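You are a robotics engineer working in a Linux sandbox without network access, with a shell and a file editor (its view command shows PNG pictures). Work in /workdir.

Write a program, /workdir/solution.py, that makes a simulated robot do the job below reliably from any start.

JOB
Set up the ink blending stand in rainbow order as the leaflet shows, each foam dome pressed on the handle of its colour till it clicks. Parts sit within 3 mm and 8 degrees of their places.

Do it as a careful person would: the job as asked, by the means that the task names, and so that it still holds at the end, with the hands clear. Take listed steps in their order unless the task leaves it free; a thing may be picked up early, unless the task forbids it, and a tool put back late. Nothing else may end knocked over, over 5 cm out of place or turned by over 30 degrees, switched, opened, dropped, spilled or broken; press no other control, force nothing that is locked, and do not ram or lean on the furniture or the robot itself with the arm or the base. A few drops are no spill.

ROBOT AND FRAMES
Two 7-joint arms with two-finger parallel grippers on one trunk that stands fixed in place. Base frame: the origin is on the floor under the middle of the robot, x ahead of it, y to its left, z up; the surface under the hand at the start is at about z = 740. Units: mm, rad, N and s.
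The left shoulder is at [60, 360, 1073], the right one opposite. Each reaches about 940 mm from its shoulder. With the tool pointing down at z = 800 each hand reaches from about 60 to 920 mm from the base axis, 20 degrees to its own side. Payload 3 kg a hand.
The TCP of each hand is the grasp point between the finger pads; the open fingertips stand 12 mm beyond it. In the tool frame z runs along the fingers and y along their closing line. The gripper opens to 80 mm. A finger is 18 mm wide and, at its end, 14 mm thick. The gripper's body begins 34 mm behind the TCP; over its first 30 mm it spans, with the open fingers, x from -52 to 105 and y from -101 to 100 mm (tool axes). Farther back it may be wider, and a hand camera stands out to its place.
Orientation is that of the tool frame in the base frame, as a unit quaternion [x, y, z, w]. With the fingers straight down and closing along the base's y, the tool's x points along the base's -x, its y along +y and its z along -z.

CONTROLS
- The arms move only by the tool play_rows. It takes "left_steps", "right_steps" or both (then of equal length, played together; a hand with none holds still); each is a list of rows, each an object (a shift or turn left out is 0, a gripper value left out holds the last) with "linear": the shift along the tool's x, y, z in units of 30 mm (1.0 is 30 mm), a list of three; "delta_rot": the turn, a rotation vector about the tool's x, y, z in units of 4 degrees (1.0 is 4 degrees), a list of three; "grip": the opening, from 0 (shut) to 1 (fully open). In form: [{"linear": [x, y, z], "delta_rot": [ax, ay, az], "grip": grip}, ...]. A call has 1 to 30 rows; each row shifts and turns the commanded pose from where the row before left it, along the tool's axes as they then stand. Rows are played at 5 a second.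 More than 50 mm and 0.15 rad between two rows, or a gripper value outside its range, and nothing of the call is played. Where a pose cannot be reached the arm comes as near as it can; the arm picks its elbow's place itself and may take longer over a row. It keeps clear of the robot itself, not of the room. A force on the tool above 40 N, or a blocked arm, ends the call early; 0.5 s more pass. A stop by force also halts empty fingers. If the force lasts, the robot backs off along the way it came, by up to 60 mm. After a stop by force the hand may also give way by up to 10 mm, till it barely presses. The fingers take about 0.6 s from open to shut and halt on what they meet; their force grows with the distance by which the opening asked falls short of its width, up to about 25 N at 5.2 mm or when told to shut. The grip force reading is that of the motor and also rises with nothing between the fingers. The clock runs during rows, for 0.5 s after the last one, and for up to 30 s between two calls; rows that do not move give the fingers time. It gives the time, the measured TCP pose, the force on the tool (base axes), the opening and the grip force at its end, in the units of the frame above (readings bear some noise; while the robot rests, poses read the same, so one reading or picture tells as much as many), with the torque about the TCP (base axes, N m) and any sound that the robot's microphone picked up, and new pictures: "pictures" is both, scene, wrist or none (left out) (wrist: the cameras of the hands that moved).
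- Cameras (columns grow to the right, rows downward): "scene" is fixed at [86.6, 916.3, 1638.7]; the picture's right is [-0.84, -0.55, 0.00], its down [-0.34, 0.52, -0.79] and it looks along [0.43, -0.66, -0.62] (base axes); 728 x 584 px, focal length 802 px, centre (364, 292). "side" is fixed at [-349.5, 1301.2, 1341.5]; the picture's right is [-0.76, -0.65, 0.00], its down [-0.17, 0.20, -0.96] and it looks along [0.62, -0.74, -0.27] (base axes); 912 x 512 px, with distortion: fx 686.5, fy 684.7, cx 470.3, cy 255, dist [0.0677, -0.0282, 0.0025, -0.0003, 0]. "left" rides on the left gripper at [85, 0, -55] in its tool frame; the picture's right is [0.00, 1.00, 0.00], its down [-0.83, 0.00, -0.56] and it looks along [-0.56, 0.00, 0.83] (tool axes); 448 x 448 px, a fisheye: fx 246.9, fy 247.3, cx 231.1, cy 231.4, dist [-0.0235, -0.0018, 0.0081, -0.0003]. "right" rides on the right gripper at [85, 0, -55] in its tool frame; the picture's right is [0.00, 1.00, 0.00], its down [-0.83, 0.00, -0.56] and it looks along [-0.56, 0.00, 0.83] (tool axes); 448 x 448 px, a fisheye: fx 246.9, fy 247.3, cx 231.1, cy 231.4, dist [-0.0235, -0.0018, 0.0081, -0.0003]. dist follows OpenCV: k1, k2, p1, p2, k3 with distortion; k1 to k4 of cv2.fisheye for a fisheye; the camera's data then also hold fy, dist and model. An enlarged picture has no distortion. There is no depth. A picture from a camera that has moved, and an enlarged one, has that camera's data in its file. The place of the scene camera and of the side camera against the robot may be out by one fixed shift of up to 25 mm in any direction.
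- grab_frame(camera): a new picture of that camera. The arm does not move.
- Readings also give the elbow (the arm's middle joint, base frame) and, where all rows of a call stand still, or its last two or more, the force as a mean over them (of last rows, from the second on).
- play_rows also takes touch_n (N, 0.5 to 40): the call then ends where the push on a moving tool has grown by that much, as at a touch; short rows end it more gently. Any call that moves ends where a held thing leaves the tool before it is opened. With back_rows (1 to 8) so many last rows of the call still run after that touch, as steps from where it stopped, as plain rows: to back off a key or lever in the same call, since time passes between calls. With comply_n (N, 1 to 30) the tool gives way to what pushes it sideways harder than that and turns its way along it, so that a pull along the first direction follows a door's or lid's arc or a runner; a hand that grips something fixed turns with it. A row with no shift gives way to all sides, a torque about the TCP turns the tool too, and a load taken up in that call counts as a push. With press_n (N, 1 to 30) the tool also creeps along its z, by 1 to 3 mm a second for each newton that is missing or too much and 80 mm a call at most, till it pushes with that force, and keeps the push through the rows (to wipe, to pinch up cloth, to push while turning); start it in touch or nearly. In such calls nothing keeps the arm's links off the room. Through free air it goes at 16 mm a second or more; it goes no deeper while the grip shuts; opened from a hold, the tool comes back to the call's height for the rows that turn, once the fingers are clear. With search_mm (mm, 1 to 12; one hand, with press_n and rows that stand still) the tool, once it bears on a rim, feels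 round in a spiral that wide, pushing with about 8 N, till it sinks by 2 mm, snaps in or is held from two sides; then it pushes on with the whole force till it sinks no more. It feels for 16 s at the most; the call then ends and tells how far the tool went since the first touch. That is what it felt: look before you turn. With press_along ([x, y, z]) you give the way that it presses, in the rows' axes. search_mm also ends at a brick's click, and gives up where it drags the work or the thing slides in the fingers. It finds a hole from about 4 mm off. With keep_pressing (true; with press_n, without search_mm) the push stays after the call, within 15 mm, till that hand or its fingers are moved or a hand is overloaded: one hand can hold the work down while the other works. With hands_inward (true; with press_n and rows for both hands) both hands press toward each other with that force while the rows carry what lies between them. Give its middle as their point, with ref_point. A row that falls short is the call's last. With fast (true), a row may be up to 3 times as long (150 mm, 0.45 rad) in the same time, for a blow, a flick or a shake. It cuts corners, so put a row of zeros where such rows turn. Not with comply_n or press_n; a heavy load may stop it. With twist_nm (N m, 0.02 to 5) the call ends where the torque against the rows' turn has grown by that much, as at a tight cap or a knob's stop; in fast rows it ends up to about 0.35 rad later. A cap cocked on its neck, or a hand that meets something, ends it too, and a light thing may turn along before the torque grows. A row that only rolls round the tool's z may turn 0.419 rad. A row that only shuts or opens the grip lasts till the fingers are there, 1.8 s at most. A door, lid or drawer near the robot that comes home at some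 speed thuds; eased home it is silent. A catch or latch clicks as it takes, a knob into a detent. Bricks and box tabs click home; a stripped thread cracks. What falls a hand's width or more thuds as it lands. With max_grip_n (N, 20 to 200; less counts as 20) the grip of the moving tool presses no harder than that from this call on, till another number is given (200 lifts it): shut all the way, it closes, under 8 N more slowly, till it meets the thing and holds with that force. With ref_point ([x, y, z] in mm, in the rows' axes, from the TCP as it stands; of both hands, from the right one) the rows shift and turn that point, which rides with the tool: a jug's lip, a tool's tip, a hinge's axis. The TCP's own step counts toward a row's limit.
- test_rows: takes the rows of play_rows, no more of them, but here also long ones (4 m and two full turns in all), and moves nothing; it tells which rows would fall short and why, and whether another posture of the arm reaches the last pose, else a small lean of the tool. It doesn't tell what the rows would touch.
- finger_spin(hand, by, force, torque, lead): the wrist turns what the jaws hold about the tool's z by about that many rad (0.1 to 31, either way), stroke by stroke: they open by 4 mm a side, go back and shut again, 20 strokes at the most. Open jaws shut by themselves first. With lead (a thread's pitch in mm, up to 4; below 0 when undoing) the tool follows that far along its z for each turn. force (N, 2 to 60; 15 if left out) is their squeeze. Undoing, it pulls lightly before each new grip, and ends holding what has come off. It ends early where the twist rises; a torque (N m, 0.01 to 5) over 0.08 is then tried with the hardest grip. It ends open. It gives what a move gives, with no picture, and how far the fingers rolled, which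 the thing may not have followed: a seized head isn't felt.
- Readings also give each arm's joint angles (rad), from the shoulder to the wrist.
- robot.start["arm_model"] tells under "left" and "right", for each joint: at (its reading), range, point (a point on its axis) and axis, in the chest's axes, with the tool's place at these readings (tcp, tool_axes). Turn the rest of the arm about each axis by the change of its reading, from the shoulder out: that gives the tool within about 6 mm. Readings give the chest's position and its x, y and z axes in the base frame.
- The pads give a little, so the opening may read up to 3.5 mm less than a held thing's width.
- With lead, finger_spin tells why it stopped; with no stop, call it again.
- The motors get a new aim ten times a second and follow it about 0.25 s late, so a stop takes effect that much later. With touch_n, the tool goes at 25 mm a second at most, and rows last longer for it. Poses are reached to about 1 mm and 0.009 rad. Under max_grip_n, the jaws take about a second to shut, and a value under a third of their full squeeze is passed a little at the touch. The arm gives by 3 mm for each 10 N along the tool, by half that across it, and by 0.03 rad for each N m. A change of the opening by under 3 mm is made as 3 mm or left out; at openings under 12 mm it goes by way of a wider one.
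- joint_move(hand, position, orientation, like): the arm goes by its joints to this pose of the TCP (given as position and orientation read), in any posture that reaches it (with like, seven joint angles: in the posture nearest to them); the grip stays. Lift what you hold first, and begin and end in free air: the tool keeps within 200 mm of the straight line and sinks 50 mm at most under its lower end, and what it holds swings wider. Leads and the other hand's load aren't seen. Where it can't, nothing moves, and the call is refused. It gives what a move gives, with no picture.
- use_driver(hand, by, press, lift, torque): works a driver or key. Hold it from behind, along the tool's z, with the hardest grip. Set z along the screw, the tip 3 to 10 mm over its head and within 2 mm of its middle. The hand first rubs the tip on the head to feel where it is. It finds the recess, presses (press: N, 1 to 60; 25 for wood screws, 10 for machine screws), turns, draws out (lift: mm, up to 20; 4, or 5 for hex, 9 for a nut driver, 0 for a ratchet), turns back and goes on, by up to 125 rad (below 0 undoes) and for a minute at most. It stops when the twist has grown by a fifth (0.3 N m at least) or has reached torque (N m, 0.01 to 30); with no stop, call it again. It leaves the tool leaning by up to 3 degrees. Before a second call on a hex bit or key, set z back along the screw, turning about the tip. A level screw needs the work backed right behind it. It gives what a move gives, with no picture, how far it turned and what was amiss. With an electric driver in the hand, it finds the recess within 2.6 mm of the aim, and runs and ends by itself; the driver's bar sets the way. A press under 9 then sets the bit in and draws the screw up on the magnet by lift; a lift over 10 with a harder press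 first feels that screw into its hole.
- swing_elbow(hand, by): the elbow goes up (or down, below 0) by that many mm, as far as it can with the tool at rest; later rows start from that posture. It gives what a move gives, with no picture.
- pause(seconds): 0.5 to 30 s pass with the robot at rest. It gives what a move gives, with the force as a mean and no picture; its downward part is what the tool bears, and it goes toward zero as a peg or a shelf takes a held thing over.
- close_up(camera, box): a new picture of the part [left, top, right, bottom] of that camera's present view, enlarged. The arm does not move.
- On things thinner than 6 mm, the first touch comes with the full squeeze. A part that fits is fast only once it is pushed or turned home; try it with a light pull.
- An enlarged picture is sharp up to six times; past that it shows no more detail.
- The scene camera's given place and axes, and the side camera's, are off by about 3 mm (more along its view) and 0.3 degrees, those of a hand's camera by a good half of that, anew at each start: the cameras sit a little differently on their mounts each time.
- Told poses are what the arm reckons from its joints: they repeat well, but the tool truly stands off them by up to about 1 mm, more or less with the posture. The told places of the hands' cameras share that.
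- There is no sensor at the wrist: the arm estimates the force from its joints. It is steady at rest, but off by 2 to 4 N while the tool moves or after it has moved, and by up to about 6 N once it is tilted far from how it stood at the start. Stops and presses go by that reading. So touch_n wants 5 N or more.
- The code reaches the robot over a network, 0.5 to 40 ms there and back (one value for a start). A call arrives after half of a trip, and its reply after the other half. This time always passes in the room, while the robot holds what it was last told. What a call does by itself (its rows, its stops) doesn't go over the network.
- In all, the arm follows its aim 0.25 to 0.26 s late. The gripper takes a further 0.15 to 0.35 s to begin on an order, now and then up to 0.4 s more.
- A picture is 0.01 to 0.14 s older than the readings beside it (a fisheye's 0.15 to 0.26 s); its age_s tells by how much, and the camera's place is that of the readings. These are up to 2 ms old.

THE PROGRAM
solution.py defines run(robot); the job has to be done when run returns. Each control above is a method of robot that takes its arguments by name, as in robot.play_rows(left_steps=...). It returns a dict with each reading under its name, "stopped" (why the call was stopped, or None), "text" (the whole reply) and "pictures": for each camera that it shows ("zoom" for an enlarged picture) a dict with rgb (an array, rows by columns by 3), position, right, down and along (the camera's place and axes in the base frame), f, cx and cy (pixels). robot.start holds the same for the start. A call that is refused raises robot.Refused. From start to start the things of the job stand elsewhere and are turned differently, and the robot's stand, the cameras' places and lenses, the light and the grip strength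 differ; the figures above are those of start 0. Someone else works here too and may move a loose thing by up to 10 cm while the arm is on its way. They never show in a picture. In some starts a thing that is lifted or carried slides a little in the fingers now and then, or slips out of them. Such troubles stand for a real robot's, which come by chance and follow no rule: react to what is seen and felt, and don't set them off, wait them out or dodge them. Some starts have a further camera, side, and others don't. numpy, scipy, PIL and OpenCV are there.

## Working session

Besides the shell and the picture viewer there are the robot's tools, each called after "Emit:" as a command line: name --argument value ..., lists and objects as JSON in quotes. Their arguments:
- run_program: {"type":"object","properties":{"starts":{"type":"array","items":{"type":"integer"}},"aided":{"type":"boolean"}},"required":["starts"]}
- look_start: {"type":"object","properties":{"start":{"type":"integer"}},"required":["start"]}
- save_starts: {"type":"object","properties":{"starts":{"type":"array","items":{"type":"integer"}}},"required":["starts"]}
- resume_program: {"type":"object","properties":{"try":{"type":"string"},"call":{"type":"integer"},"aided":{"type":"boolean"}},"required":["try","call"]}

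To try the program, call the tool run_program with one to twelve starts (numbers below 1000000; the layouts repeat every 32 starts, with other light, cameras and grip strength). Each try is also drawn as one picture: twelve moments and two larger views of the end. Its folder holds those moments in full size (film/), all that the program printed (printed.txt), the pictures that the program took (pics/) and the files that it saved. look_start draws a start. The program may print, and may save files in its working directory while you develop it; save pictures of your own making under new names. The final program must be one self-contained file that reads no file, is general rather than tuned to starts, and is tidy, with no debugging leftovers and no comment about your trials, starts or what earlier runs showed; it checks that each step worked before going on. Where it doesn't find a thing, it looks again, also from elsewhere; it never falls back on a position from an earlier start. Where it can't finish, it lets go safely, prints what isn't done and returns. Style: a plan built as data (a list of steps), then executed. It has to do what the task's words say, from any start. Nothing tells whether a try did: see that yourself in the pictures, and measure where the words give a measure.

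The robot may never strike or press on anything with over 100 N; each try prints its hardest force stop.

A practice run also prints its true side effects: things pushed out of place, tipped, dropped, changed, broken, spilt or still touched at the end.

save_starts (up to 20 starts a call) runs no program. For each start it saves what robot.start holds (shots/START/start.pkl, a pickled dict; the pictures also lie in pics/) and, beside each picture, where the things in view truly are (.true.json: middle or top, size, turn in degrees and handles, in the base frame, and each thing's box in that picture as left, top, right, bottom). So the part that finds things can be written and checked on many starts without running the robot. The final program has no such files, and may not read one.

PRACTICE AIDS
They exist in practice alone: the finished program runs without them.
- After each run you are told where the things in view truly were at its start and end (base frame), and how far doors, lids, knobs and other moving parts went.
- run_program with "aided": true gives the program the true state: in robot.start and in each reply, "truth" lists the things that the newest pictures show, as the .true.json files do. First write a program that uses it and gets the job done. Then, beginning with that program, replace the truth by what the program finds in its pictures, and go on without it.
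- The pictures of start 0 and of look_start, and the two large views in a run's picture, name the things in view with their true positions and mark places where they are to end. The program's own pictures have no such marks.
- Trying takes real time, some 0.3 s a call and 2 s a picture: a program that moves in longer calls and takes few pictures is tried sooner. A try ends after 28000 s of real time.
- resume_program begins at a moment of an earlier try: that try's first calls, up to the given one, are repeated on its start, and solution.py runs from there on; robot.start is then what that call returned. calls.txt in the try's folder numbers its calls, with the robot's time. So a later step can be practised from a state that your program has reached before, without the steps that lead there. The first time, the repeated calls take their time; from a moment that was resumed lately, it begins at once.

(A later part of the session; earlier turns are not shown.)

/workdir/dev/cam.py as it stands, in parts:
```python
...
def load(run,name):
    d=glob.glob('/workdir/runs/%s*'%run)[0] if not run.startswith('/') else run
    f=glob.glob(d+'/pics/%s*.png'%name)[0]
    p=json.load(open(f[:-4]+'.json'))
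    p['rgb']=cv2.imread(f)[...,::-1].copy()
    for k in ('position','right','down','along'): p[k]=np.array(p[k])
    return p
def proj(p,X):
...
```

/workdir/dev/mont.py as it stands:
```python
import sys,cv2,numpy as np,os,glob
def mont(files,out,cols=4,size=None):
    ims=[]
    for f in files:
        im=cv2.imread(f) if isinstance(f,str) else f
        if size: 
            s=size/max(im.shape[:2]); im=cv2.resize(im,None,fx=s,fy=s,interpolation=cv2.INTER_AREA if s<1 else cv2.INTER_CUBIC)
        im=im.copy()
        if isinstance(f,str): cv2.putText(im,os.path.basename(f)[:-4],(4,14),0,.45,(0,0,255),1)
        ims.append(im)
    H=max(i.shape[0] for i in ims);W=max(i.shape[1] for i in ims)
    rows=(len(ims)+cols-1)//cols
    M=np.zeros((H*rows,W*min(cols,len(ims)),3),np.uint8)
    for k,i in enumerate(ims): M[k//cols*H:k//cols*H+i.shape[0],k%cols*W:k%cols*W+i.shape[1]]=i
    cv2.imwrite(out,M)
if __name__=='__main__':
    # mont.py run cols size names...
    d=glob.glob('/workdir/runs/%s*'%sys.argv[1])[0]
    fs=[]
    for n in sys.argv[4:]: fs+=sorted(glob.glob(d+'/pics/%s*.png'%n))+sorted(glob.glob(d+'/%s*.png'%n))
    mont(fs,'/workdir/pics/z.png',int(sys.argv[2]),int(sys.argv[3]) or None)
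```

Emit:
run_program --starts '[12,13,14,15,38,39]'

```text
start 12: the program ran to its end; ended at 11 s after 8 calls; force stops 0; side effects: none; picture: runs/010_start12/film.png
truly, at the start (base frame, mm): blending stand middle [577.0, -211.0, 754.0], turned -6.0 degrees; blending ink middle [480.0, -502.0, 752.0], turned 80.0 degrees; blending handle middle [627.0, 262.0, 783.0], turned -100.0 degrees; blending ink middle [708.0, -521.0, 761.0], turned 165.0 degrees; blending handle middle [837.0, 178.0, 774.0], turned -90.0 degrees; blending ink middle [824.0, -405.0, 752.0], turned 48.0 degrees; blending handle middle [705.0, 247.0, 783.0], turned 48.0 degrees; blending ink middle [659.0, -362.0, 761.0], turned -113.0 degrees; blending handle middle [771.0, 319.0, 754.0], turned 36.0 degrees; blending ink middle [666.0, -670.0, 752.0], turned 13.0 degrees; blending handle middle [627.0, 87.0, 783.0], turned -169.0 degrees; blending ink middle [673.0, -450.0, 761.0], turned -92.0 degrees; blending handle middle [725.0, -30.0, 774.0], turned 14.0 degrees; foam dome middle [592.0, -371.0, 760.0], turned 152.0 degrees; foam dome middle [781.0, 54.0, 757.0], turned -53.0 degrees; foam dome middle [525.0, -418.0, 751.0], turned -79.0 degrees
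truly, at the end (base frame, mm): blending stand middle [577.0, -211.0, 754.0], turned -6.0 degrees; blending ink middle [480.0, -502.0, 752.0], turned 80.0 degrees; blending handle middle [627.0, 262.0, 783.0], turned -100.0 degrees; blending ink middle [708.0, -521.0, 761.0], turned 165.0 degrees; blending handle middle [837.0, 178.0, 774.0], turned -90.0 degrees; blending ink middle [824.0, -405.0, 752.0], turned 48.0 degrees; blending handle middle [705.0, 247.0, 783.0], turned 48.0 degrees; blending ink middle [659.0, -362.0, 761.0], turned -113.0 degrees; blending handle middle [771.0, 319.0, 754.0], turned 36.0 degrees; blending ink middle [666.0, -670.0, 752.0], turned 13.0 degrees; blending handle middle [627.0, 87.0, 783.0], turned -169.0 degrees; blending ink middle [673.0, -450.0, 761.0], turned -92.0 degrees; blending handle middle [725.0, -30.0, 774.0], turned 14.0 degrees; foam dome middle [592.0, -371.0, 760.0], turned 152.0 degrees; foam dome middle [781.0, 54.0, 757.0], turned -53.0 degrees; foam dome middle [525.0, -418.0, 751.0], turned -79.0 degrees
real 18.7 10.6

start 13: the program ran to its end; ended at 11 s after 8 calls; force stops 0; side effects: none; picture: runs/010_start13/film.png
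truly, at the start (base frame, mm): blending stand middle [605.0, -200.0, 754.0], turned -88.0 degrees; blending ink middle [721.0, -298.0, 752.0], turned -157.0 degrees; blending handle middle [677.0, 52.0, 783.0], turned -90.0 degrees; blending ink middle [700.0, -569.0, 761.0], turned -130.0 degrees; blending handle middle [747.0, -31.0, 754.0], turned -153.0 degrees; blending ink middle [890.0, -540.0, 752.0], turned -20.0 degrees; blending handle middle [613.0, 212.0, 783.0], turned 91.0 degrees; blending ink middle [696.0, -444.0, 761.0], turned -101.0 degrees; blending handle middle [696.0, -70.0, 754.0], turned -34.0 degrees; blending ink middle [558.0, -632.0, 756.0], turned -4.0 degrees; blending handle middle [677.0, 120.0, 783.0], turned -90.0 degrees; blending ink middle [673.0, -500.0, 761.0], turned -92.0 degrees; blending handle middle [873.0, 96.0, 774.0], turned -159.0 degrees; foam dome middle [547.0, -489.0, 758.0], turned -12.0 degrees; foam dome middle [837.0, 201.0, 751.0], turned -156.0 degrees; foam dome middle [557.0, -431.0, 760.0], turned -107.0 degrees
truly, at the end (base frame, mm): blending stand middle [605.0, -200.0, 754.0], turned -88.0 degrees; blending ink middle [721.0, -298.0, 752.0], turned -157.0 degrees; blending handle middle [677.0, 52.0, 783.0], turned -90.0 degrees; blending ink middle [700.0, -569.0, 761.0], turned -130.0 degrees; blending handle middle [747.0, -31.0, 754.0], turned -153.0 degrees; blending ink middle [890.0, -540.0, 752.0], turned -20.0 degrees; blending handle middle [613.0, 212.0, 783.0], turned 91.0 degrees; blending ink middle [696.0, -444.0, 761.0], turned -101.0 degrees; blending handle middle [696.0, -70.0, 754.0], turned -34.0 degrees; blending ink middle [558.0, -632.0, 756.0], turned -4.0 degrees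; blending handle middle [677.0, 120.0, 783.0], turned -90.0 degrees; blending ink middle [673.0, -500.0, 761.0], turned -92.0 degrees; blending handle middle [873.0, 96.0, 774.0], turned -159.0 degrees; foam dome middle [547.0, -489.0, 758.0], turned -12.0 degrees; foam dome middle [837.0, 201.0, 751.0], turned -156.0 degrees; foam dome middle [557.0, -431.0, 760.0], turned -107.0 degrees
real 21.6 10.7

start 14: the program ran to its end; ended at 11 s after 8 calls; force stops 0; side effects: none; picture: runs/010_start14/film.png
truly, at the start (base frame, mm): blending stand middle [580.0, -98.0, 754.0], turned -89.0 degrees; blending ink middle [735.0, -324.0, 761.0], turned -140.0 degrees; blending handle middle [676.0, 143.0, 783.0], turned -89.0 degrees; blending ink middle [673.0, -473.0, 761.0], turned -90.0 degrees; blending handle middle [558.0, 359.0, 754.0], turned -40.0 degrees; blending ink middle [603.0, -534.0, 756.0], turned -8.0 degrees; blending handle middle [607.0, 273.0, 783.0], turned -71.0 degrees; blending ink middle [674.0, -329.0, 761.0], turned -97.0 degrees; blending handle middle [741.0, 63.0, 754.0], turned 162.0 degrees; blending ink middle [882.0, -410.0, 752.0], turned -52.0 degrees; blending handle middle [703.0, 274.0, 783.0], turned -57.0 degrees; blending ink middle [613.0, -413.0, 761.0], turned -137.0 degrees; blending handle middle [858.0, 351.0, 774.0], turned -126.0 degrees; foam dome middle [546.0, -451.0, 757.0], turned 124.0 degrees; foam dome middle [561.0, 106.0, 760.0], turned 11.0 degrees; foam dome middle [529.0, -367.0, 751.0], turned -91.0 degrees
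truly, at the end (base frame, mm): blending stand middle [580.0, -98.0, 754.0], turned -89.0 degrees; blending ink middle [735.0, -324.0, 761.0], turned -140.0 degrees; blending handle middle [676.0, 143.0, 783.0], turned -89.0 degrees; blending ink middle [673.0, -473.0, 761.0], turned -90.0 degrees; blending handle middle [558.0, 359.0, 754.0], turned -40.0 degrees; blending ink middle [603.0, -534.0, 756.0], turned -8.0 degrees; blending handle middle [607.0, 273.0, 783.0], turned -71.0 degrees; blending ink middle [674.0, -329.0, 761.0], turned -97.0 degrees; blending handle middle [741.0, 63.0, 754.0], turned 162.0 degrees; blending ink middle [882.0, -410.0, 752.0], turned -52.0 degrees; blending handle middle [703.0, 274.0, 783.0], turned -57.0 degrees; blending ink middle [613.0, -413.0, 761.0], turned -137.0 degrees; blending handle middle [858.0, 351.0, 774.0], turned -126.0 degrees; foam dome middle [546.0, -451.0, 757.0], turned 124.0 degrees; foam dome middle [561.0, 106.0, 760.0], turned 11.0 degrees; foam dome middle [529.0, -367.0, 751.0], turned -91.0 degrees
real 21.6 10.7

start 15: the program ran to its end; ended at 10 s after 8 calls; force stops 0; side effects: none; picture: runs/010_start15/film.png
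truly, at the start (base frame, mm): blending stand middle [613.0, -128.0, 754.0], turned 135.0 degrees; blending ink middle [600.0, -330.0, 758.0], turned -127.0 degrees; blending handle middle [677.0, 102.0, 783.0], turned -90.0 degrees; blending ink middle [656.0, -537.0, 761.0], turned -98.0 degrees; blending handle middle [872.0, 216.0, 774.0], turned 58.0 degrees; blending ink middle [516.0, -573.0, 757.0], turned 171.0 degrees; blending handle middle [677.0, 238.0, 783.0], turned -90.0 degrees; blending ink middle [675.0, -395.0, 761.0], turned -105.0 degrees; blending handle middle [827.0, 350.0, 774.0], turned -161.0 degrees; blending ink middle [770.0, -568.0, 757.0], turned 27.0 degrees; blending handle middle [677.0, 170.0, 783.0], turned -90.0 degrees; blending ink middle [666.0, -466.0, 761.0], turned -100.0 degrees; blending handle middle [687.0, 338.0, 774.0], turned -43.0 degrees; foam dome middle [541.0, -411.0, 756.0], turned 71.0 degrees; foam dome middle [600.0, 170.0, 760.0], turned -90.0 degrees; foam dome middle [602.0, -389.0, 760.0], turned -98.0 degrees
truly, at the end (base frame, mm): blending stand middle [613.0, -128.0, 754.0], turned 135.0 degrees; blending ink middle [600.0, -330.0, 758.0], turned -127.0 degrees; blending handle middle [677.0, 102.0, 783.0], turned -90.0 degrees; blending ink middle [656.0, -537.0, 761.0], turned -98.0 degrees; blending handle middle [872.0, 216.0, 774.0], turned 58.0 degrees; blending ink middle [516.0, -573.0, 757.0], turned 171.0 degrees; blending handle middle [677.0, 238.0, 783.0], turned -90.0 degrees; blending ink middle [675.0, -395.0, 761.0], turned -105.0 degrees; blending handle middle [827.0, 350.0, 774.0], turned -161.0 degrees; blending ink middle [770.0, -568.0, 757.0], turned 27.0 degrees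; blending handle middle [677.0, 170.0, 783.0], turned -90.0 degrees; blending ink middle [666.0, -466.0, 761.0], turned -100.0 degrees; blending handle middle [687.0, 338.0, 774.0], turned -43.0 degrees; foam dome middle [541.0, -411.0, 756.0], turned 71.0 degrees; foam dome middle [600.0, 170.0, 760.0], turned -90.0 degrees; foam dome middle [602.0, -389.0, 760.0], turned -98.0 degrees
real 20.6 10.4

start 38: the program ran to its end; ended at 11 s after 8 calls; force stops 0; side effects: none; picture: runs/010_start38/film.png
truly, at the start (base frame, mm): blending stand middle [623.0, -102.0, 754.0], turned 12.0 degrees; blending ink middle [839.0, -499.0, 757.0], turned 85.0 degrees; blending handle middle [741.0, 173.0, 783.0], turned -85.0 degrees; blending ink middle [723.0, -472.0, 761.0], turned -90.0 degrees; blending handle middle [694.0, 387.0, 754.0], turned -28.0 degrees; blending ink middle [699.0, -586.0, 752.0], turned -18.0 degrees; blending handle middle [729.0, 308.0, 783.0], turned -85.0 degrees; blending ink middle [697.0, -312.0, 761.0], turned -132.0 degrees; blending handle middle [858.0, 347.0, 754.0], turned 131.0 degrees; blending ink middle [549.0, -511.0, 752.0], turned 113.0 degrees; blending handle middle [735.0, 241.0, 783.0], turned -85.0 degrees; blending ink middle [722.0, -378.0, 761.0], turned -47.0 degrees; blending handle middle [827.0, 261.0, 783.0], turned -148.0 degrees; foam dome middle [592.0, -432.0, 756.0], turned -97.0 degrees; foam dome middle [798.0, 44.0, 751.0], turned -139.0 degrees; foam dome middle [630.0, -338.0, 760.0], turned 58.0 degrees
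truly, at the end (base frame, mm): blending stand middle [623.0, -102.0, 754.0], turned 12.0 degrees; blending ink middle [839.0, -499.0, 757.0], turned 85.0 degrees; blending handle middle [741.0, 173.0, 783.0], turned -85.0 degrees; blending ink middle [723.0, -472.0, 761.0], turned -90.0 degrees; blending handle middle [694.0, 387.0, 754.0], turned -28.0 degrees; blending ink middle [699.0, -586.0, 752.0], turned -18.0 degrees; blending handle middle [729.0, 308.0, 783.0], turned -85.0 degrees; blending ink middle [697.0, -312.0, 761.0], turned -132.0 degrees; blending handle middle [858.0, 347.0, 754.0], turned 131.0 degrees; blending ink middle [549.0, -511.0, 752.0], turned 113.0 degrees; blending handle middle [735.0, 241.0, 783.0], turned -85.0 degrees; blending ink middle [722.0, -378.0, 761.0], turned -47.0 degrees; blending handle middle [827.0, 261.0, 783.0], turned -148.0 degrees; foam dome middle [592.0, -432.0, 756.0], turned -97.0 degrees; foam dome middle [798.0, 44.0, 751.0], turned -139.0 degrees; foam dome middle [630.0, -338.0, 760.0], turned 58.0 degrees
real 20.3 11.2

start 39: the program ran to its end; ended at 11 s after 8 calls; force stops 0; side effects: none; picture: runs/010_start39/film.png
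truly, at the start (base frame, mm): blending stand middle [618.0, -365.0, 754.0], turned 5.0 degrees; blending ink middle [672.0, -840.0, 752.0], turned 92.0 degrees; blending handle middle [712.0, -52.0, 783.0], turned -163.0 degrees; blending ink middle [673.0, -672.0, 761.0], turned -90.0 degrees; blending handle middle [668.0, -158.0, 774.0], turned 41.0 degrees; blending ink middle [843.0, -780.0, 752.0], turned 70.0 degrees; blending handle middle [712.0, 87.0, 783.0], turned 94.0 degrees; blending ink middle [670.0, -513.0, 761.0], turned -98.0 degrees; blending handle middle [810.0, 69.0, 754.0], turned -134.0 degrees; blending ink middle [786.0, -540.0, 758.0], turned 122.0 degrees; blending handle middle [614.0, 97.0, 783.0], turned -74.0 degrees; blending ink middle [678.0, -614.0, 761.0], turned 52.0 degrees; blending handle middle [831.0, 192.0, 774.0], turned 103.0 degrees; foam dome middle [600.0, -668.0, 760.0], turned -90.0 degrees; foam dome middle [472.0, -186.0, 751.0], turned -82.0 degrees; foam dome middle [544.0, -574.0, 757.0], turned -65.0 degrees
truly, at the end (base frame, mm): blending stand middle [618.0, -365.0, 754.0], turned 5.0 degrees; blending ink middle [672.0, -840.0, 752.0], turned 92.0 degrees; blending handle middle [712.0, -52.0, 783.0], turned -163.0 degrees; blending ink middle [673.0, -672.0, 761.0], turned -90.0 degrees; blending handle middle [668.0, -158.0, 774.0], turned 41.0 degrees; blending ink middle [843.0, -780.0, 752.0], turned 70.0 degrees; blending handle middle [712.0, 87.0, 783.0], turned 94.0 degrees; blending ink middle [670.0, -513.0, 761.0], turned -98.0 degrees; blending handle middle [810.0, 69.0, 754.0], turned -134.0 degrees; blending ink middle [786.0, -540.0, 758.0], turned 122.0 degrees; blending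 handle middle [614.0, 97.0, 783.0], turned -74.0 degrees; blending ink middle [678.0, -614.0, 761.0], turned 52.0 degrees; blending handle middle [831.0, 192.0, 774.0], turned 103.0 degrees; foam dome middle [600.0, -668.0, 760.0], turned -90.0 degrees; foam dome middle [472.0, -186.0, 751.0], turned -82.0 degrees; foam dome middle [544.0, -574.0, 757.0], turned -65.0 degrees
real 22.2 10.6
```

```bash
cd /workdir; ls runs/009_start7 runs/009_start7/pics; python3 - <<'E'
import sys,glob; sys.path.insert(0,'/workdir/dev')
from mont import mont
fs=sorted(glob.glob('runs/009_start7/pics/*left.png')+glob.glob('runs/009_start7/pics/*right.png'))
mont([f for f in fs if '000_' not in f],'pics/z.png',4,None)
E
```

```text
runs/009_start7:
calls.txt
film
film.png
pics
printed.txt
solution.py

runs/009_start7/pics:
000_left.json
000_left.png
000_right.json
000_right.png
000_scene.json
000_scene.png
000_side.json
000_side.png
001_left.json
001_left.png
001_right.json
001_right.png
002_zoom.json
002_zoom.png
003_zoom.json
003_zoom.png
004_left.json
004_left.png
004_right.json
004_right.png
005_left.json
005_left.png
005_right.json
005_right.png
007_left.json
007_left.png
007_right.json
007_right.png
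008_left.json
008_left.png
008_right.json
008_right.png
009_left.json
009_left.png
009_right.json
009_right.png
```

View /workdir/pics/z.png

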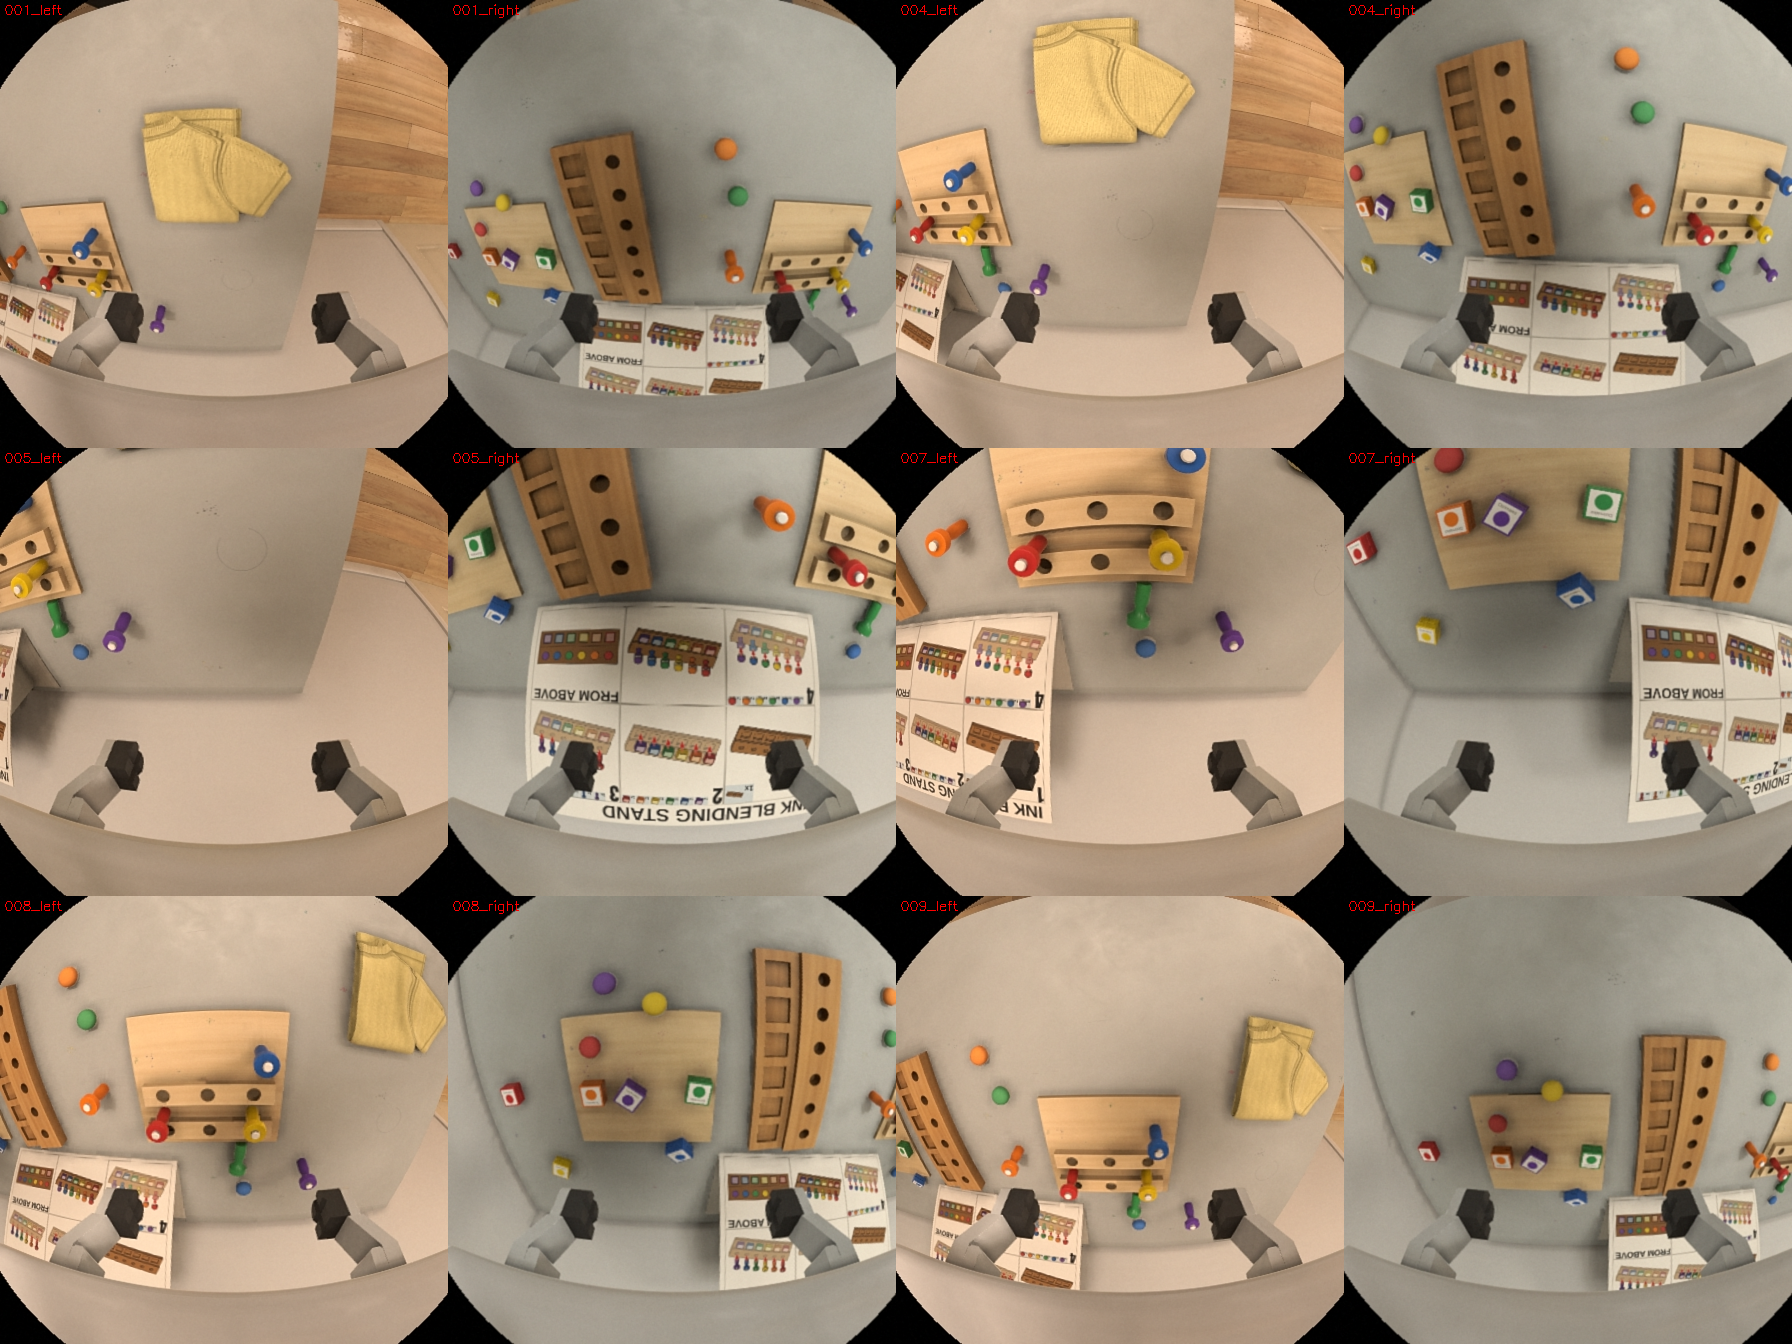

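```bash
cd /workdir; python3 - <<'E'
import sys,glob,cv2,numpy as np; sys.path.insert(0,'/workdir/dev')
from mont import mont
fs=['runs/009_start%d/pics/00%d_zoom.png'%(s,k) for s in (0,7,3) for k in (2,3)]+glob.glob('runs/005_start0/pics/015*.png')+glob.glob('runs/005_start0/pics/017*.png')
ims=[(255*(cv2.imread(f)/255.)**0.6).astype(np.uint8) for f in fs]
print([i.shape for i in ims])
mont(ims,'pics/z.png',3,600)
E
cat runs/009_start0/pics/002_zoom.json; cat runs/009_start0/pics/001_left.json
```

```text
[(448, 448, 3), (448, 448, 3), (448, 448, 3), (448, 448, 3), (448, 448, 3), (448, 448, 3), (448, 448, 3), (448, 448, 3)]
{"position": [386.2, 349.5, 1082.6], "right": [-0.0012, 1.0, -0.0003], "down": [0.8271, 0.0012, 0.5621], "along": [0.5621, 0.0005, -0.8272], "f": 187.6, "cx": 226.3, "cy": 105.1, "age_s": 0.183}{"position": [386.2, 349.4, 1082.6], "right": [-0.0012, 1.0, -0.0003], "down": [0.8272, 0.0012, 0.562], "along": [0.562, 0.0005, -0.8272], "f": 246.9, "cx": 231.1, "cy": 231.4, "fy": 247.3, "dist": [-0.0235, -0.0018, 0.0081, -0.0003], "model": "fisheye", "age_s": 0.207}
```

View /workdir/pics/z.png

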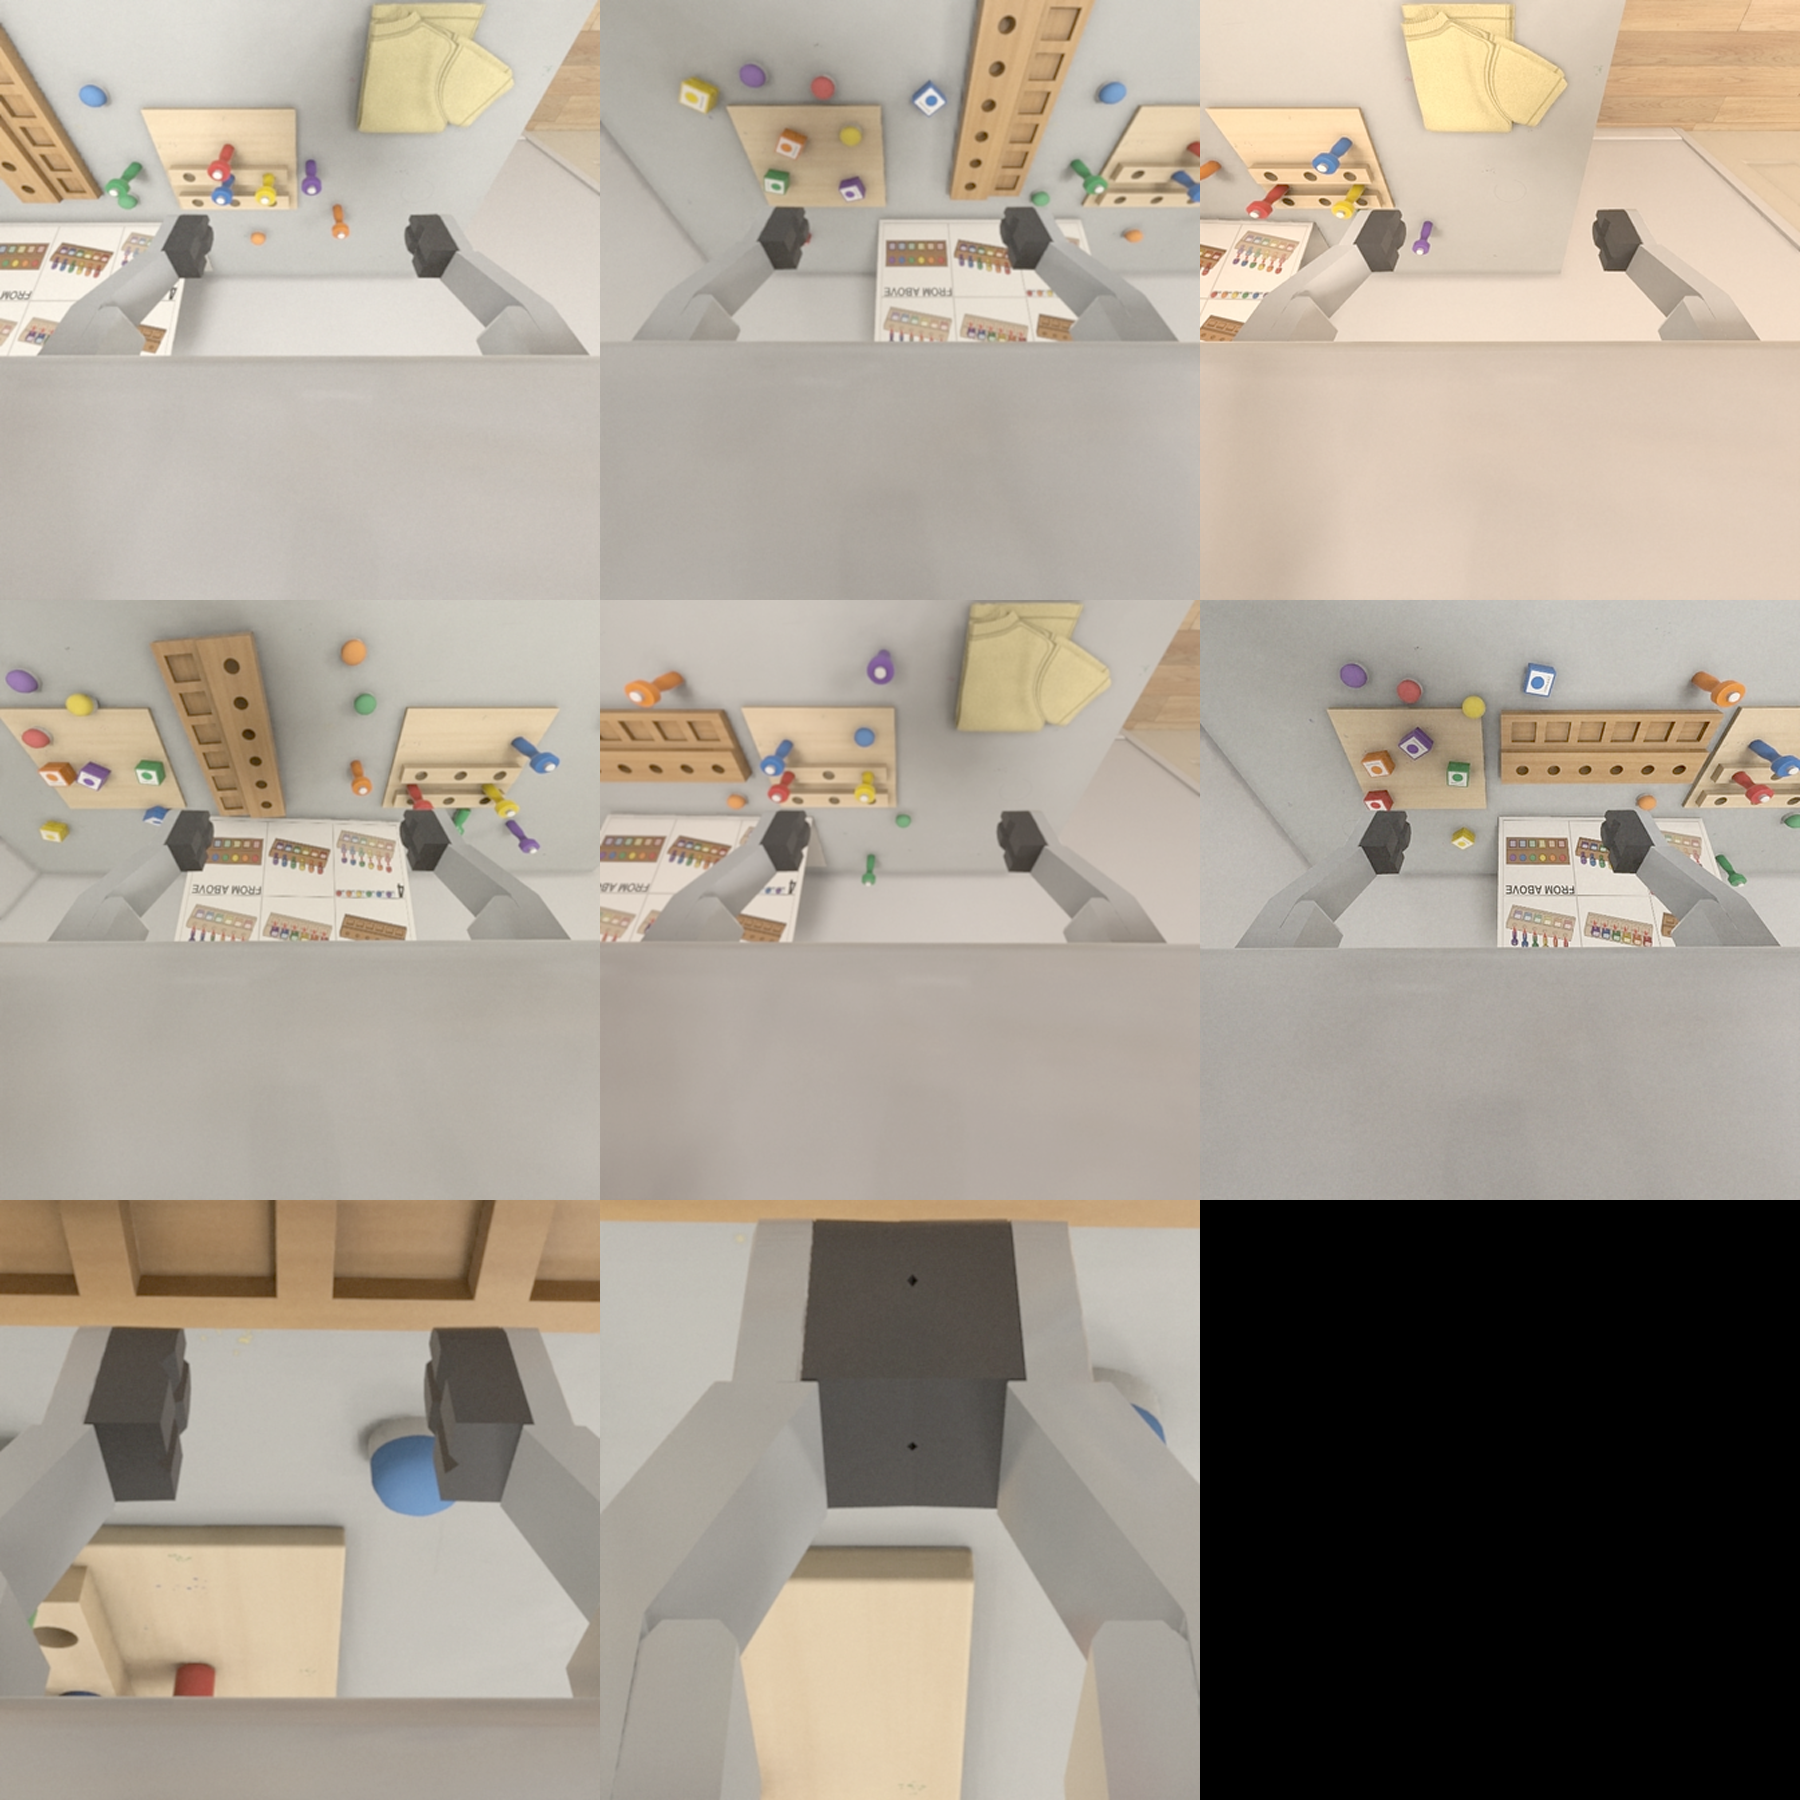

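```bash
cd /workdir; cat > dev/t1.py <<'E'
import sys,glob,cv2,numpy as np; sys.path.insert(0,'/workdir/dev')
from cam import *
for run,a,b in [('009_start%d'%s,'001_left','002_zoom') for s in (0,3,7,9)]+[('009_start%d'%s,'001_right','003_zoom') for s in (0,3,7,9)]:
    F=load('/workdir/runs/'+run,a);Z=load('/workdir/runs/'+run,b)
    v,u=np.mgrid[0:448,0:448]+.5
    R=np.array([Z['right'],Z['down'],Z['along']])
    d=np.stack([(u-Z['cx'])/Z['f'],(v-Z['cy'])/Z['f'],np.ones_like(u)],-1)@R
    uv=proj(F,F['position']+d*300).astype(np.float32)
    W=cv2.remap(F['rgb'],uv[...,0]-.5,uv[...,1]-.5,cv2.INTER_CUBIC)
    g=lambda i:cv2.GaussianBlur(cv2.cvtColor(i,cv2.COLOR_RGB2GRAY).astype(np.float32),(0,0),1)
    out=[]
    for sl in ((slice(20,230),slice(20,220)),(slice(20,230),slice(220,430))):
        M=np.eye(2,3,dtype=np.float32)
        cc,M=cv2.findTransformECC(g(Z['rgb'])[sl],g(W)[sl],M,cv2.MOTION_TRANSLATION)
        out+=[round(cc,3),M[:,2].round(2)]
    print(run,a,out,F['f'],F['cx'],F['cy'],F['dist'])
E
python3 dev/t1.py; grep -h zoom -r runs/007_start0/calls.txt | head -3; head -20 runs/007_start0/calls.txt; for f in runs/007_start0/pics/0{03,05,11,15}_zoom.json; do cat $f; echo; done
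```

```text
009_start0 001_left [0.976, array([-0.17, -0.5 ], dtype=float32), 0.987, array([-0.19, -0.29], dtype=float32)] 246.9 231.1 231.4 [-0.0235, -0.0018, 0.0081, -0.0003]
009_start3 001_left [0.988, array([-0.24, -0.31], dtype=float32), 0.994, array([-0.14, -0.17], dtype=float32)] 246.9 231.1 231.4 [-0.0235, -0.0018, 0.0081, -0.0003]
009_start7 001_left [0.986, array([-0.3 , -0.22], dtype=float32), 0.986, array([-0.16, -0.28], dtype=float32)] 246.9 231.1 231.4 [-0.0235, -0.0018, 0.0081, -0.0003]
009_start9 001_left [0.987, array([-0.21, -0.3 ], dtype=float32), 0.99, array([-0.1 , -0.26], dtype=float32)] 246.9 231.1 231.4 [-0.0235, -0.0018, 0.0081, -0.0003]
009_start0 001_right [0.976, array([-0.36, -0.35], dtype=float32), 0.992, array([-0.16, -0.28], dtype=float32)] 246.9 231.1 231.4 [-0.0235, -0.0018, 0.0081, -0.0003]
009_start3 001_right [0.982, array([-0.28, -0.27], dtype=float32), 0.991, array([-0.16, -0.3 ], dtype=float32)] 246.9 231.1 231.4 [-0.0235, -0.0018, 0.0081, -0.0003]
009_start7 001_right [0.992, array([-0.29, -0.26], dtype=float32), 0.996, array([-0.12, -0.11], dtype=float32)] 246.9 231.1 231.4 [-0.0235, -0.0018, 0.0081, -0.0003]
009_start9 001_right [0.987, array([-0.27, -0.35], dtype=float32), 0.991, array([-0.19, -0.27], dtype=float32)] 246.9 231.1 231.4 [-0.0235, -0.0018, 0.0081, -0.0003]
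1 1.8 s play_rows
2 3.7 s play_rows
3 3.7 s close_up
4 4.4 s play_rows
5 4.4 s close_up
6 5.4 s play_rows
7 7.0 s play_rows
8 7.9 s play_rows
9 8.8 s play_rows
10 8.8 s close_up
11 10.7 s play_rows
12 11.4 s play_rows
13 11.5 s close_up
14 12.2 s play_rows
15 12.9 s play_rows
16 13.8 s play_rows
17 15.3 s play_rows
18 16.2 s play_rows
19 20.8 s play_rows
20 21.7 s play_rows
{"position": [479.1, -272.7, 883.6], "right": [-0.7094, 0.7048, 0.0004], "down": [0.5836, 0.5872, 0.5609], "along": [0.3951, 0.3982, -0.8279], "f": 1197.2, "cx": 239.2, "cy": 244.6, "age_s": 0.189}
{"position": [479.4, -272.4, 844.9], "right": [-0.7063, 0.7079, -0.0005], "down": [0.5854, 0.5845, 0.5618], "along": [0.398, 0.3965, -0.8273], "f": 850.9, "cx": 233.8, "cy": 86.0, "age_s": 0.186}
{"position": [478.9, -273.1, 884.1], "right": [-0.7062, 0.708, 0.0007], "down": [0.5864, 0.5844, 0.5609], "along": [0.3967, 0.3966, -0.8278], "f": 642.8, "cx": 235.0, "cy": -33.7, "age_s": 0.202}
{"position": [407.5, -58.6, 844.2], "right": [0.0146, 0.9999, 0.0005], "down": [0.827, -0.0123, 0.5621], "along": [0.5621, -0.0078, -0.8271], "f": 494.1, "cx": 231.3, "cy": 57.7, "age_s": 0.21}
```

```bash
cd /workdir; cat > dev/data.py <<'E'
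import json,glob,re,cv2,numpy as np,os
def pic(f):
    p=json.load(open(f[:-4]+'.json')); p['rgb']=cv2.imread(f)[...,::-1].copy(); p['file']=f
    return p
def survey_runs():
    return sorted(glob.glob('/workdir/runs/009_*')+glob.glob('/workdir/runs/010_*'),key=lambda d:int(d.split('start')[1]))
def start_of(d): return int(d.split('start')[-1])
def survey(d):
    out=[]
    for f in sorted(glob.glob(d+'/pics/*.png')):
        b=os.path.basename(f)
        if b[:3]!='000' and ('left' in b or 'right' in b): out.append((b[4:-4],pic(f)))
    return out
COL='red orange yellow green blue purple'.split()
def truth(s):
    s=s%32
    T={}
    best=None
    for f in glob.glob('/workdir/shots/%d/pics/*.true.json'%s):
        t=json.load(open(f))['things']
        if best is None or len(t)>len(best): best=t
    n={}
    for t in best:
        k=t['name'].split()[-1]
        i=n.get(k,0); n[k]=i+1
        T[(k,COL[i]) if k!='stand' else 'stand']=t
    return T
E
cat > dev/t2.py <<'E'
import sys; sys.path.insert(0,'/workdir/dev')
from data import *; from cam import proj
S=800; im=np.full((S,S*2,3),255,np.uint8)
cols={'red':(0,0,255),'orange':(0,128,255),'yellow':(0,200,200),'green':(0,160,0),'blue':(255,0,0),'purple':(160,0,160),'stand':(0,0,0),'board':(150,150,150),'cloth':(255,255,0)}
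acc={}
for d in survey_runs():
    s=start_of(d);T=truth(s);V=survey(d)
    if len(T)!=16: print(s,len(T))
    for h in ('left','right'):
        P=[p for k,p in V if k==h]
        for p in P:
            for k in ('position','right','down','along'): p[k]=np.array(p[k])
        g=np.stack(np.meshgrid(np.arange(330,460,10),np.arange(-600,250,10),[740]),-1).reshape(-1,3)
        px=[]
        for p in P:
            uv=proj(p,g).astype(int);ok=(np.hypot(*(uv-231).T)<200)&(uv[:,1]<280)&(uv.min(1)>0)&(uv.max(1)<448)
            px.append(p['rgb'][uv[ok,1],uv[ok,0]])
        wb=np.median(np.concatenate(px),0)
        print(s,h,wb,end='; ')
        def put(name,X,only=None):
            for p in P:
                c=np.array(X,float)-p['position']
                if np.hypot(c[0],c[1])>230: continue
                uv=proj(p,np.array(X,float)).astype(int)
                if np.hypot(*(uv-231))>200 or uv[1]>280 or uv.min()<0 or uv.max()>447: continue
                c=(p['rgb'][uv[1],uv[0]]+4.)/(wb+4)
                acc.setdefault(name,[]).append(c)
        for k,t in T.items():
            if k=='stand':
                a=np.radians(t['yaw']);c=np.array(t['centre'])
                for x in (-104,-52,0,52,104):
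                    for y,z in ((30,14),(-35,2)):
                        put('stand',c+[x*np.cos(a)-y*np.sin(a),x*np.sin(a)+y*np.cos(a),z])
            elif k[0]=='dome': put(k[1],np.array(t['centre'])+[0,0,8])
            elif k[0]=='handle' and t['tilt']<5:
                for a in range(4): put(k[1],np.array(t['centre'])+[11*np.cos(a*1.57),11*np.sin(a*1.57),29])
            elif k[0]=='ink' and t['tilt']<2 and t['centre'][2]>759:
                put('board',np.array(t['centre'])+[-32,0,-12])
    print()
for k,v in acc.items():
    v=np.array(v);l=np.log(v)
    a=l[:,0]-l[:,1];b=l[:,1]-l[:,2]
    for x,y,z in zip(a,b,l.max(1)):
        cv2.circle(im,(int(400+x*200),int(400-y*200)),1,cols[k],-1)
    hsv=cv2.cvtColor((v/2).astype(np.float32)[None],cv2.COLOR_RGB2HSV)[0]
    for hh,ss,vv in hsv:
        cv2.circle(im,(int(S+((hh+30)%360)*(8 if (hh+30)%360<100 else 2.2)),int(S-ss*S)),1,cols[k],-1)
    print(k,len(v),'hue',np.percentile((hsv[:,0]+30)%360-30,[2,50,98]).round(0),'sat',np.percentile(hsv[:,1],[2,50,98]).round(2),'val',np.percentile(hsv[:,2]*2,[2,50,98]).round(2))
cv2.imwrite('pics/z.png',im)
E
python3 dev/t2.py
```

```text
0 left [182. 178. 168.]; 0 right [168. 161. 150.]; 
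1 left [168. 166. 154.]; 1 right [154. 151. 144.]; 
2 left [171. 162. 154.]; 2 right [174. 164. 156.]; 
3 left [168. 159. 148.]; 3 right [173. 170. 161.]; 
4 left [154. 143. 127.]; 4 right [145. 134. 119.]; 
5 left [170. 174. 174.]; 5 right [153. 150. 149.]; 
6 left [172. 161. 147.]; 6 right [159. 151. 141.]; 
7 left [203. 181. 157.]; 7 right [152. 147. 134.]; 
8 left [160. 153. 141.]; 8 right [170. 163. 145.]; 
9 left [178. 178. 176.]; 9 right [150. 149. 145.]; 
10 left [166. 157. 149.]; 10 right [170. 157. 143.]; 
11 left [171. 163. 145.]; 11 right [170. 160. 142.]; 
12 left [175. 170. 164.]; 12 right [183. 149. 130.]; 
13 left [140. 138. 135.]; 13 right [157. 151. 144.]; 
14 left [191. 183. 170.]; 14 right [166. 151. 136.]; 
15 left [144. 142. 132.]; 15 right [155. 153. 142.]; 
38 left [181. 170. 158.]; 38 right [199. 186. 171.]; 
39 left [136. 139. 136.]; 39 right [167. 166. 158.]; 
stand 395 hue [28. 30. 32.] sat [0.45 0.52 0.55] val [0.72 0.99 1.2 ]
red 173 hue [-0.  2.  8.] sat [0.35 0.7  0.76] val [0.65 0.88 1.23]
orange 86 hue [20. 25. 27.] sat [0.48 0.77 0.86] val [0.83 1.1  1.49]
yellow 178 hue [45. 49. 51.] sat [0.44 0.81 0.91] val [0.82 1.06 1.4 ]
green 45 hue [120. 133. 136.] sat [0.09 0.54 0.59] val [0.5  0.71 1.41]
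blue 123 hue [217. 218. 225.] sat [0.22 0.69 0.75] val [0.59 0.78 1.05]
purple 60 hue [264. 267. 273.] sat [0.23 0.55 0.58] val [0.54 0.72 1.07]
board 106 hue [29. 34. 39.] sat [0.09 0.33 0.38] val [0.68 0.93 1.18]
```

View /workdir/pics/z.png

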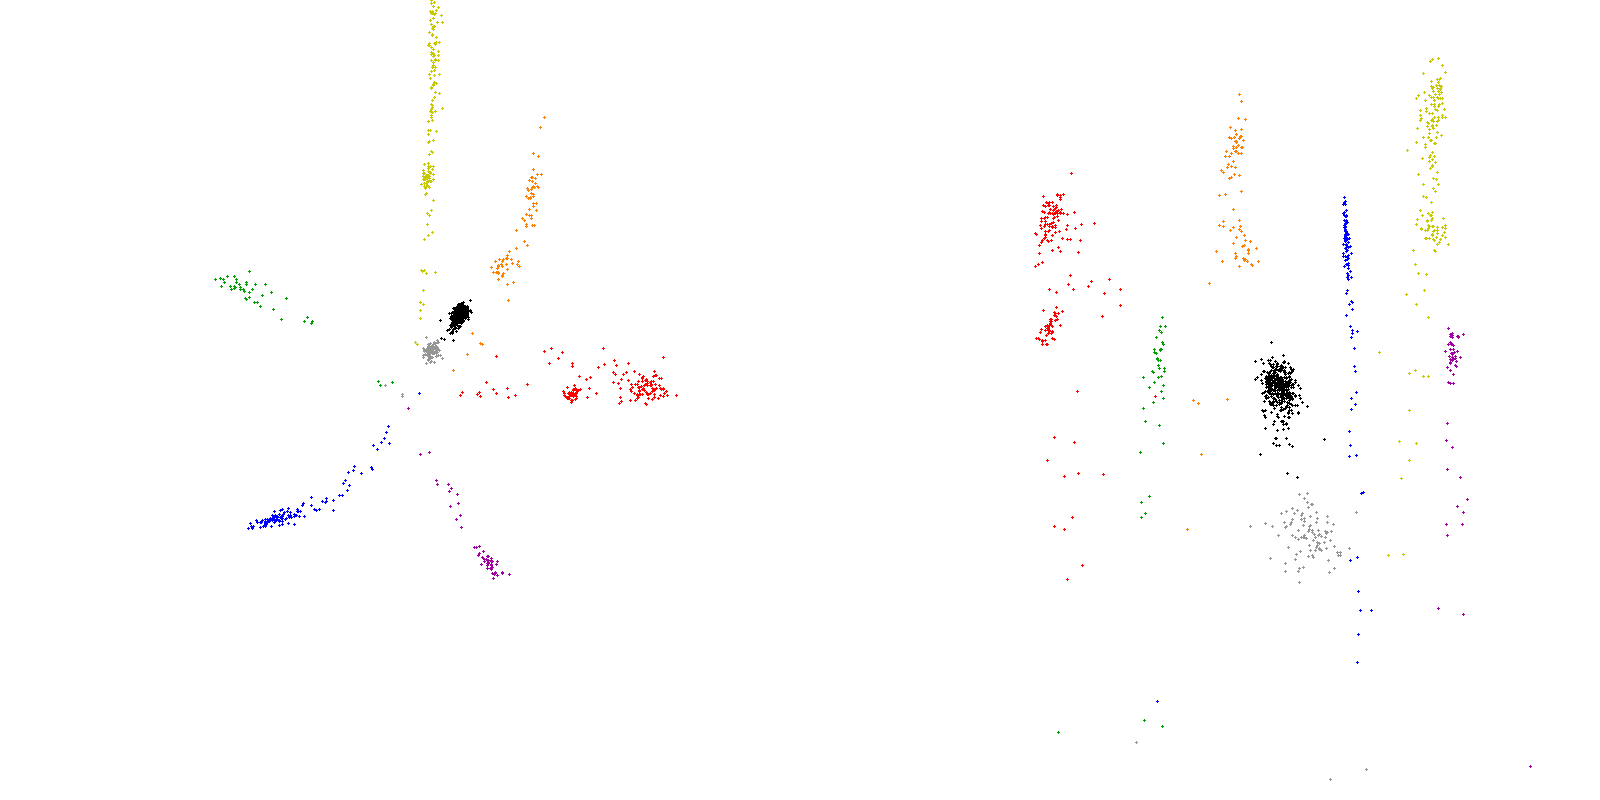

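```bash
cd /workdir; python3 dev/mont.py 007 4 448 003 005 011 015 025 028 033 039 042 051 056 058 064 067 074 077
```

```text
(no output)
```

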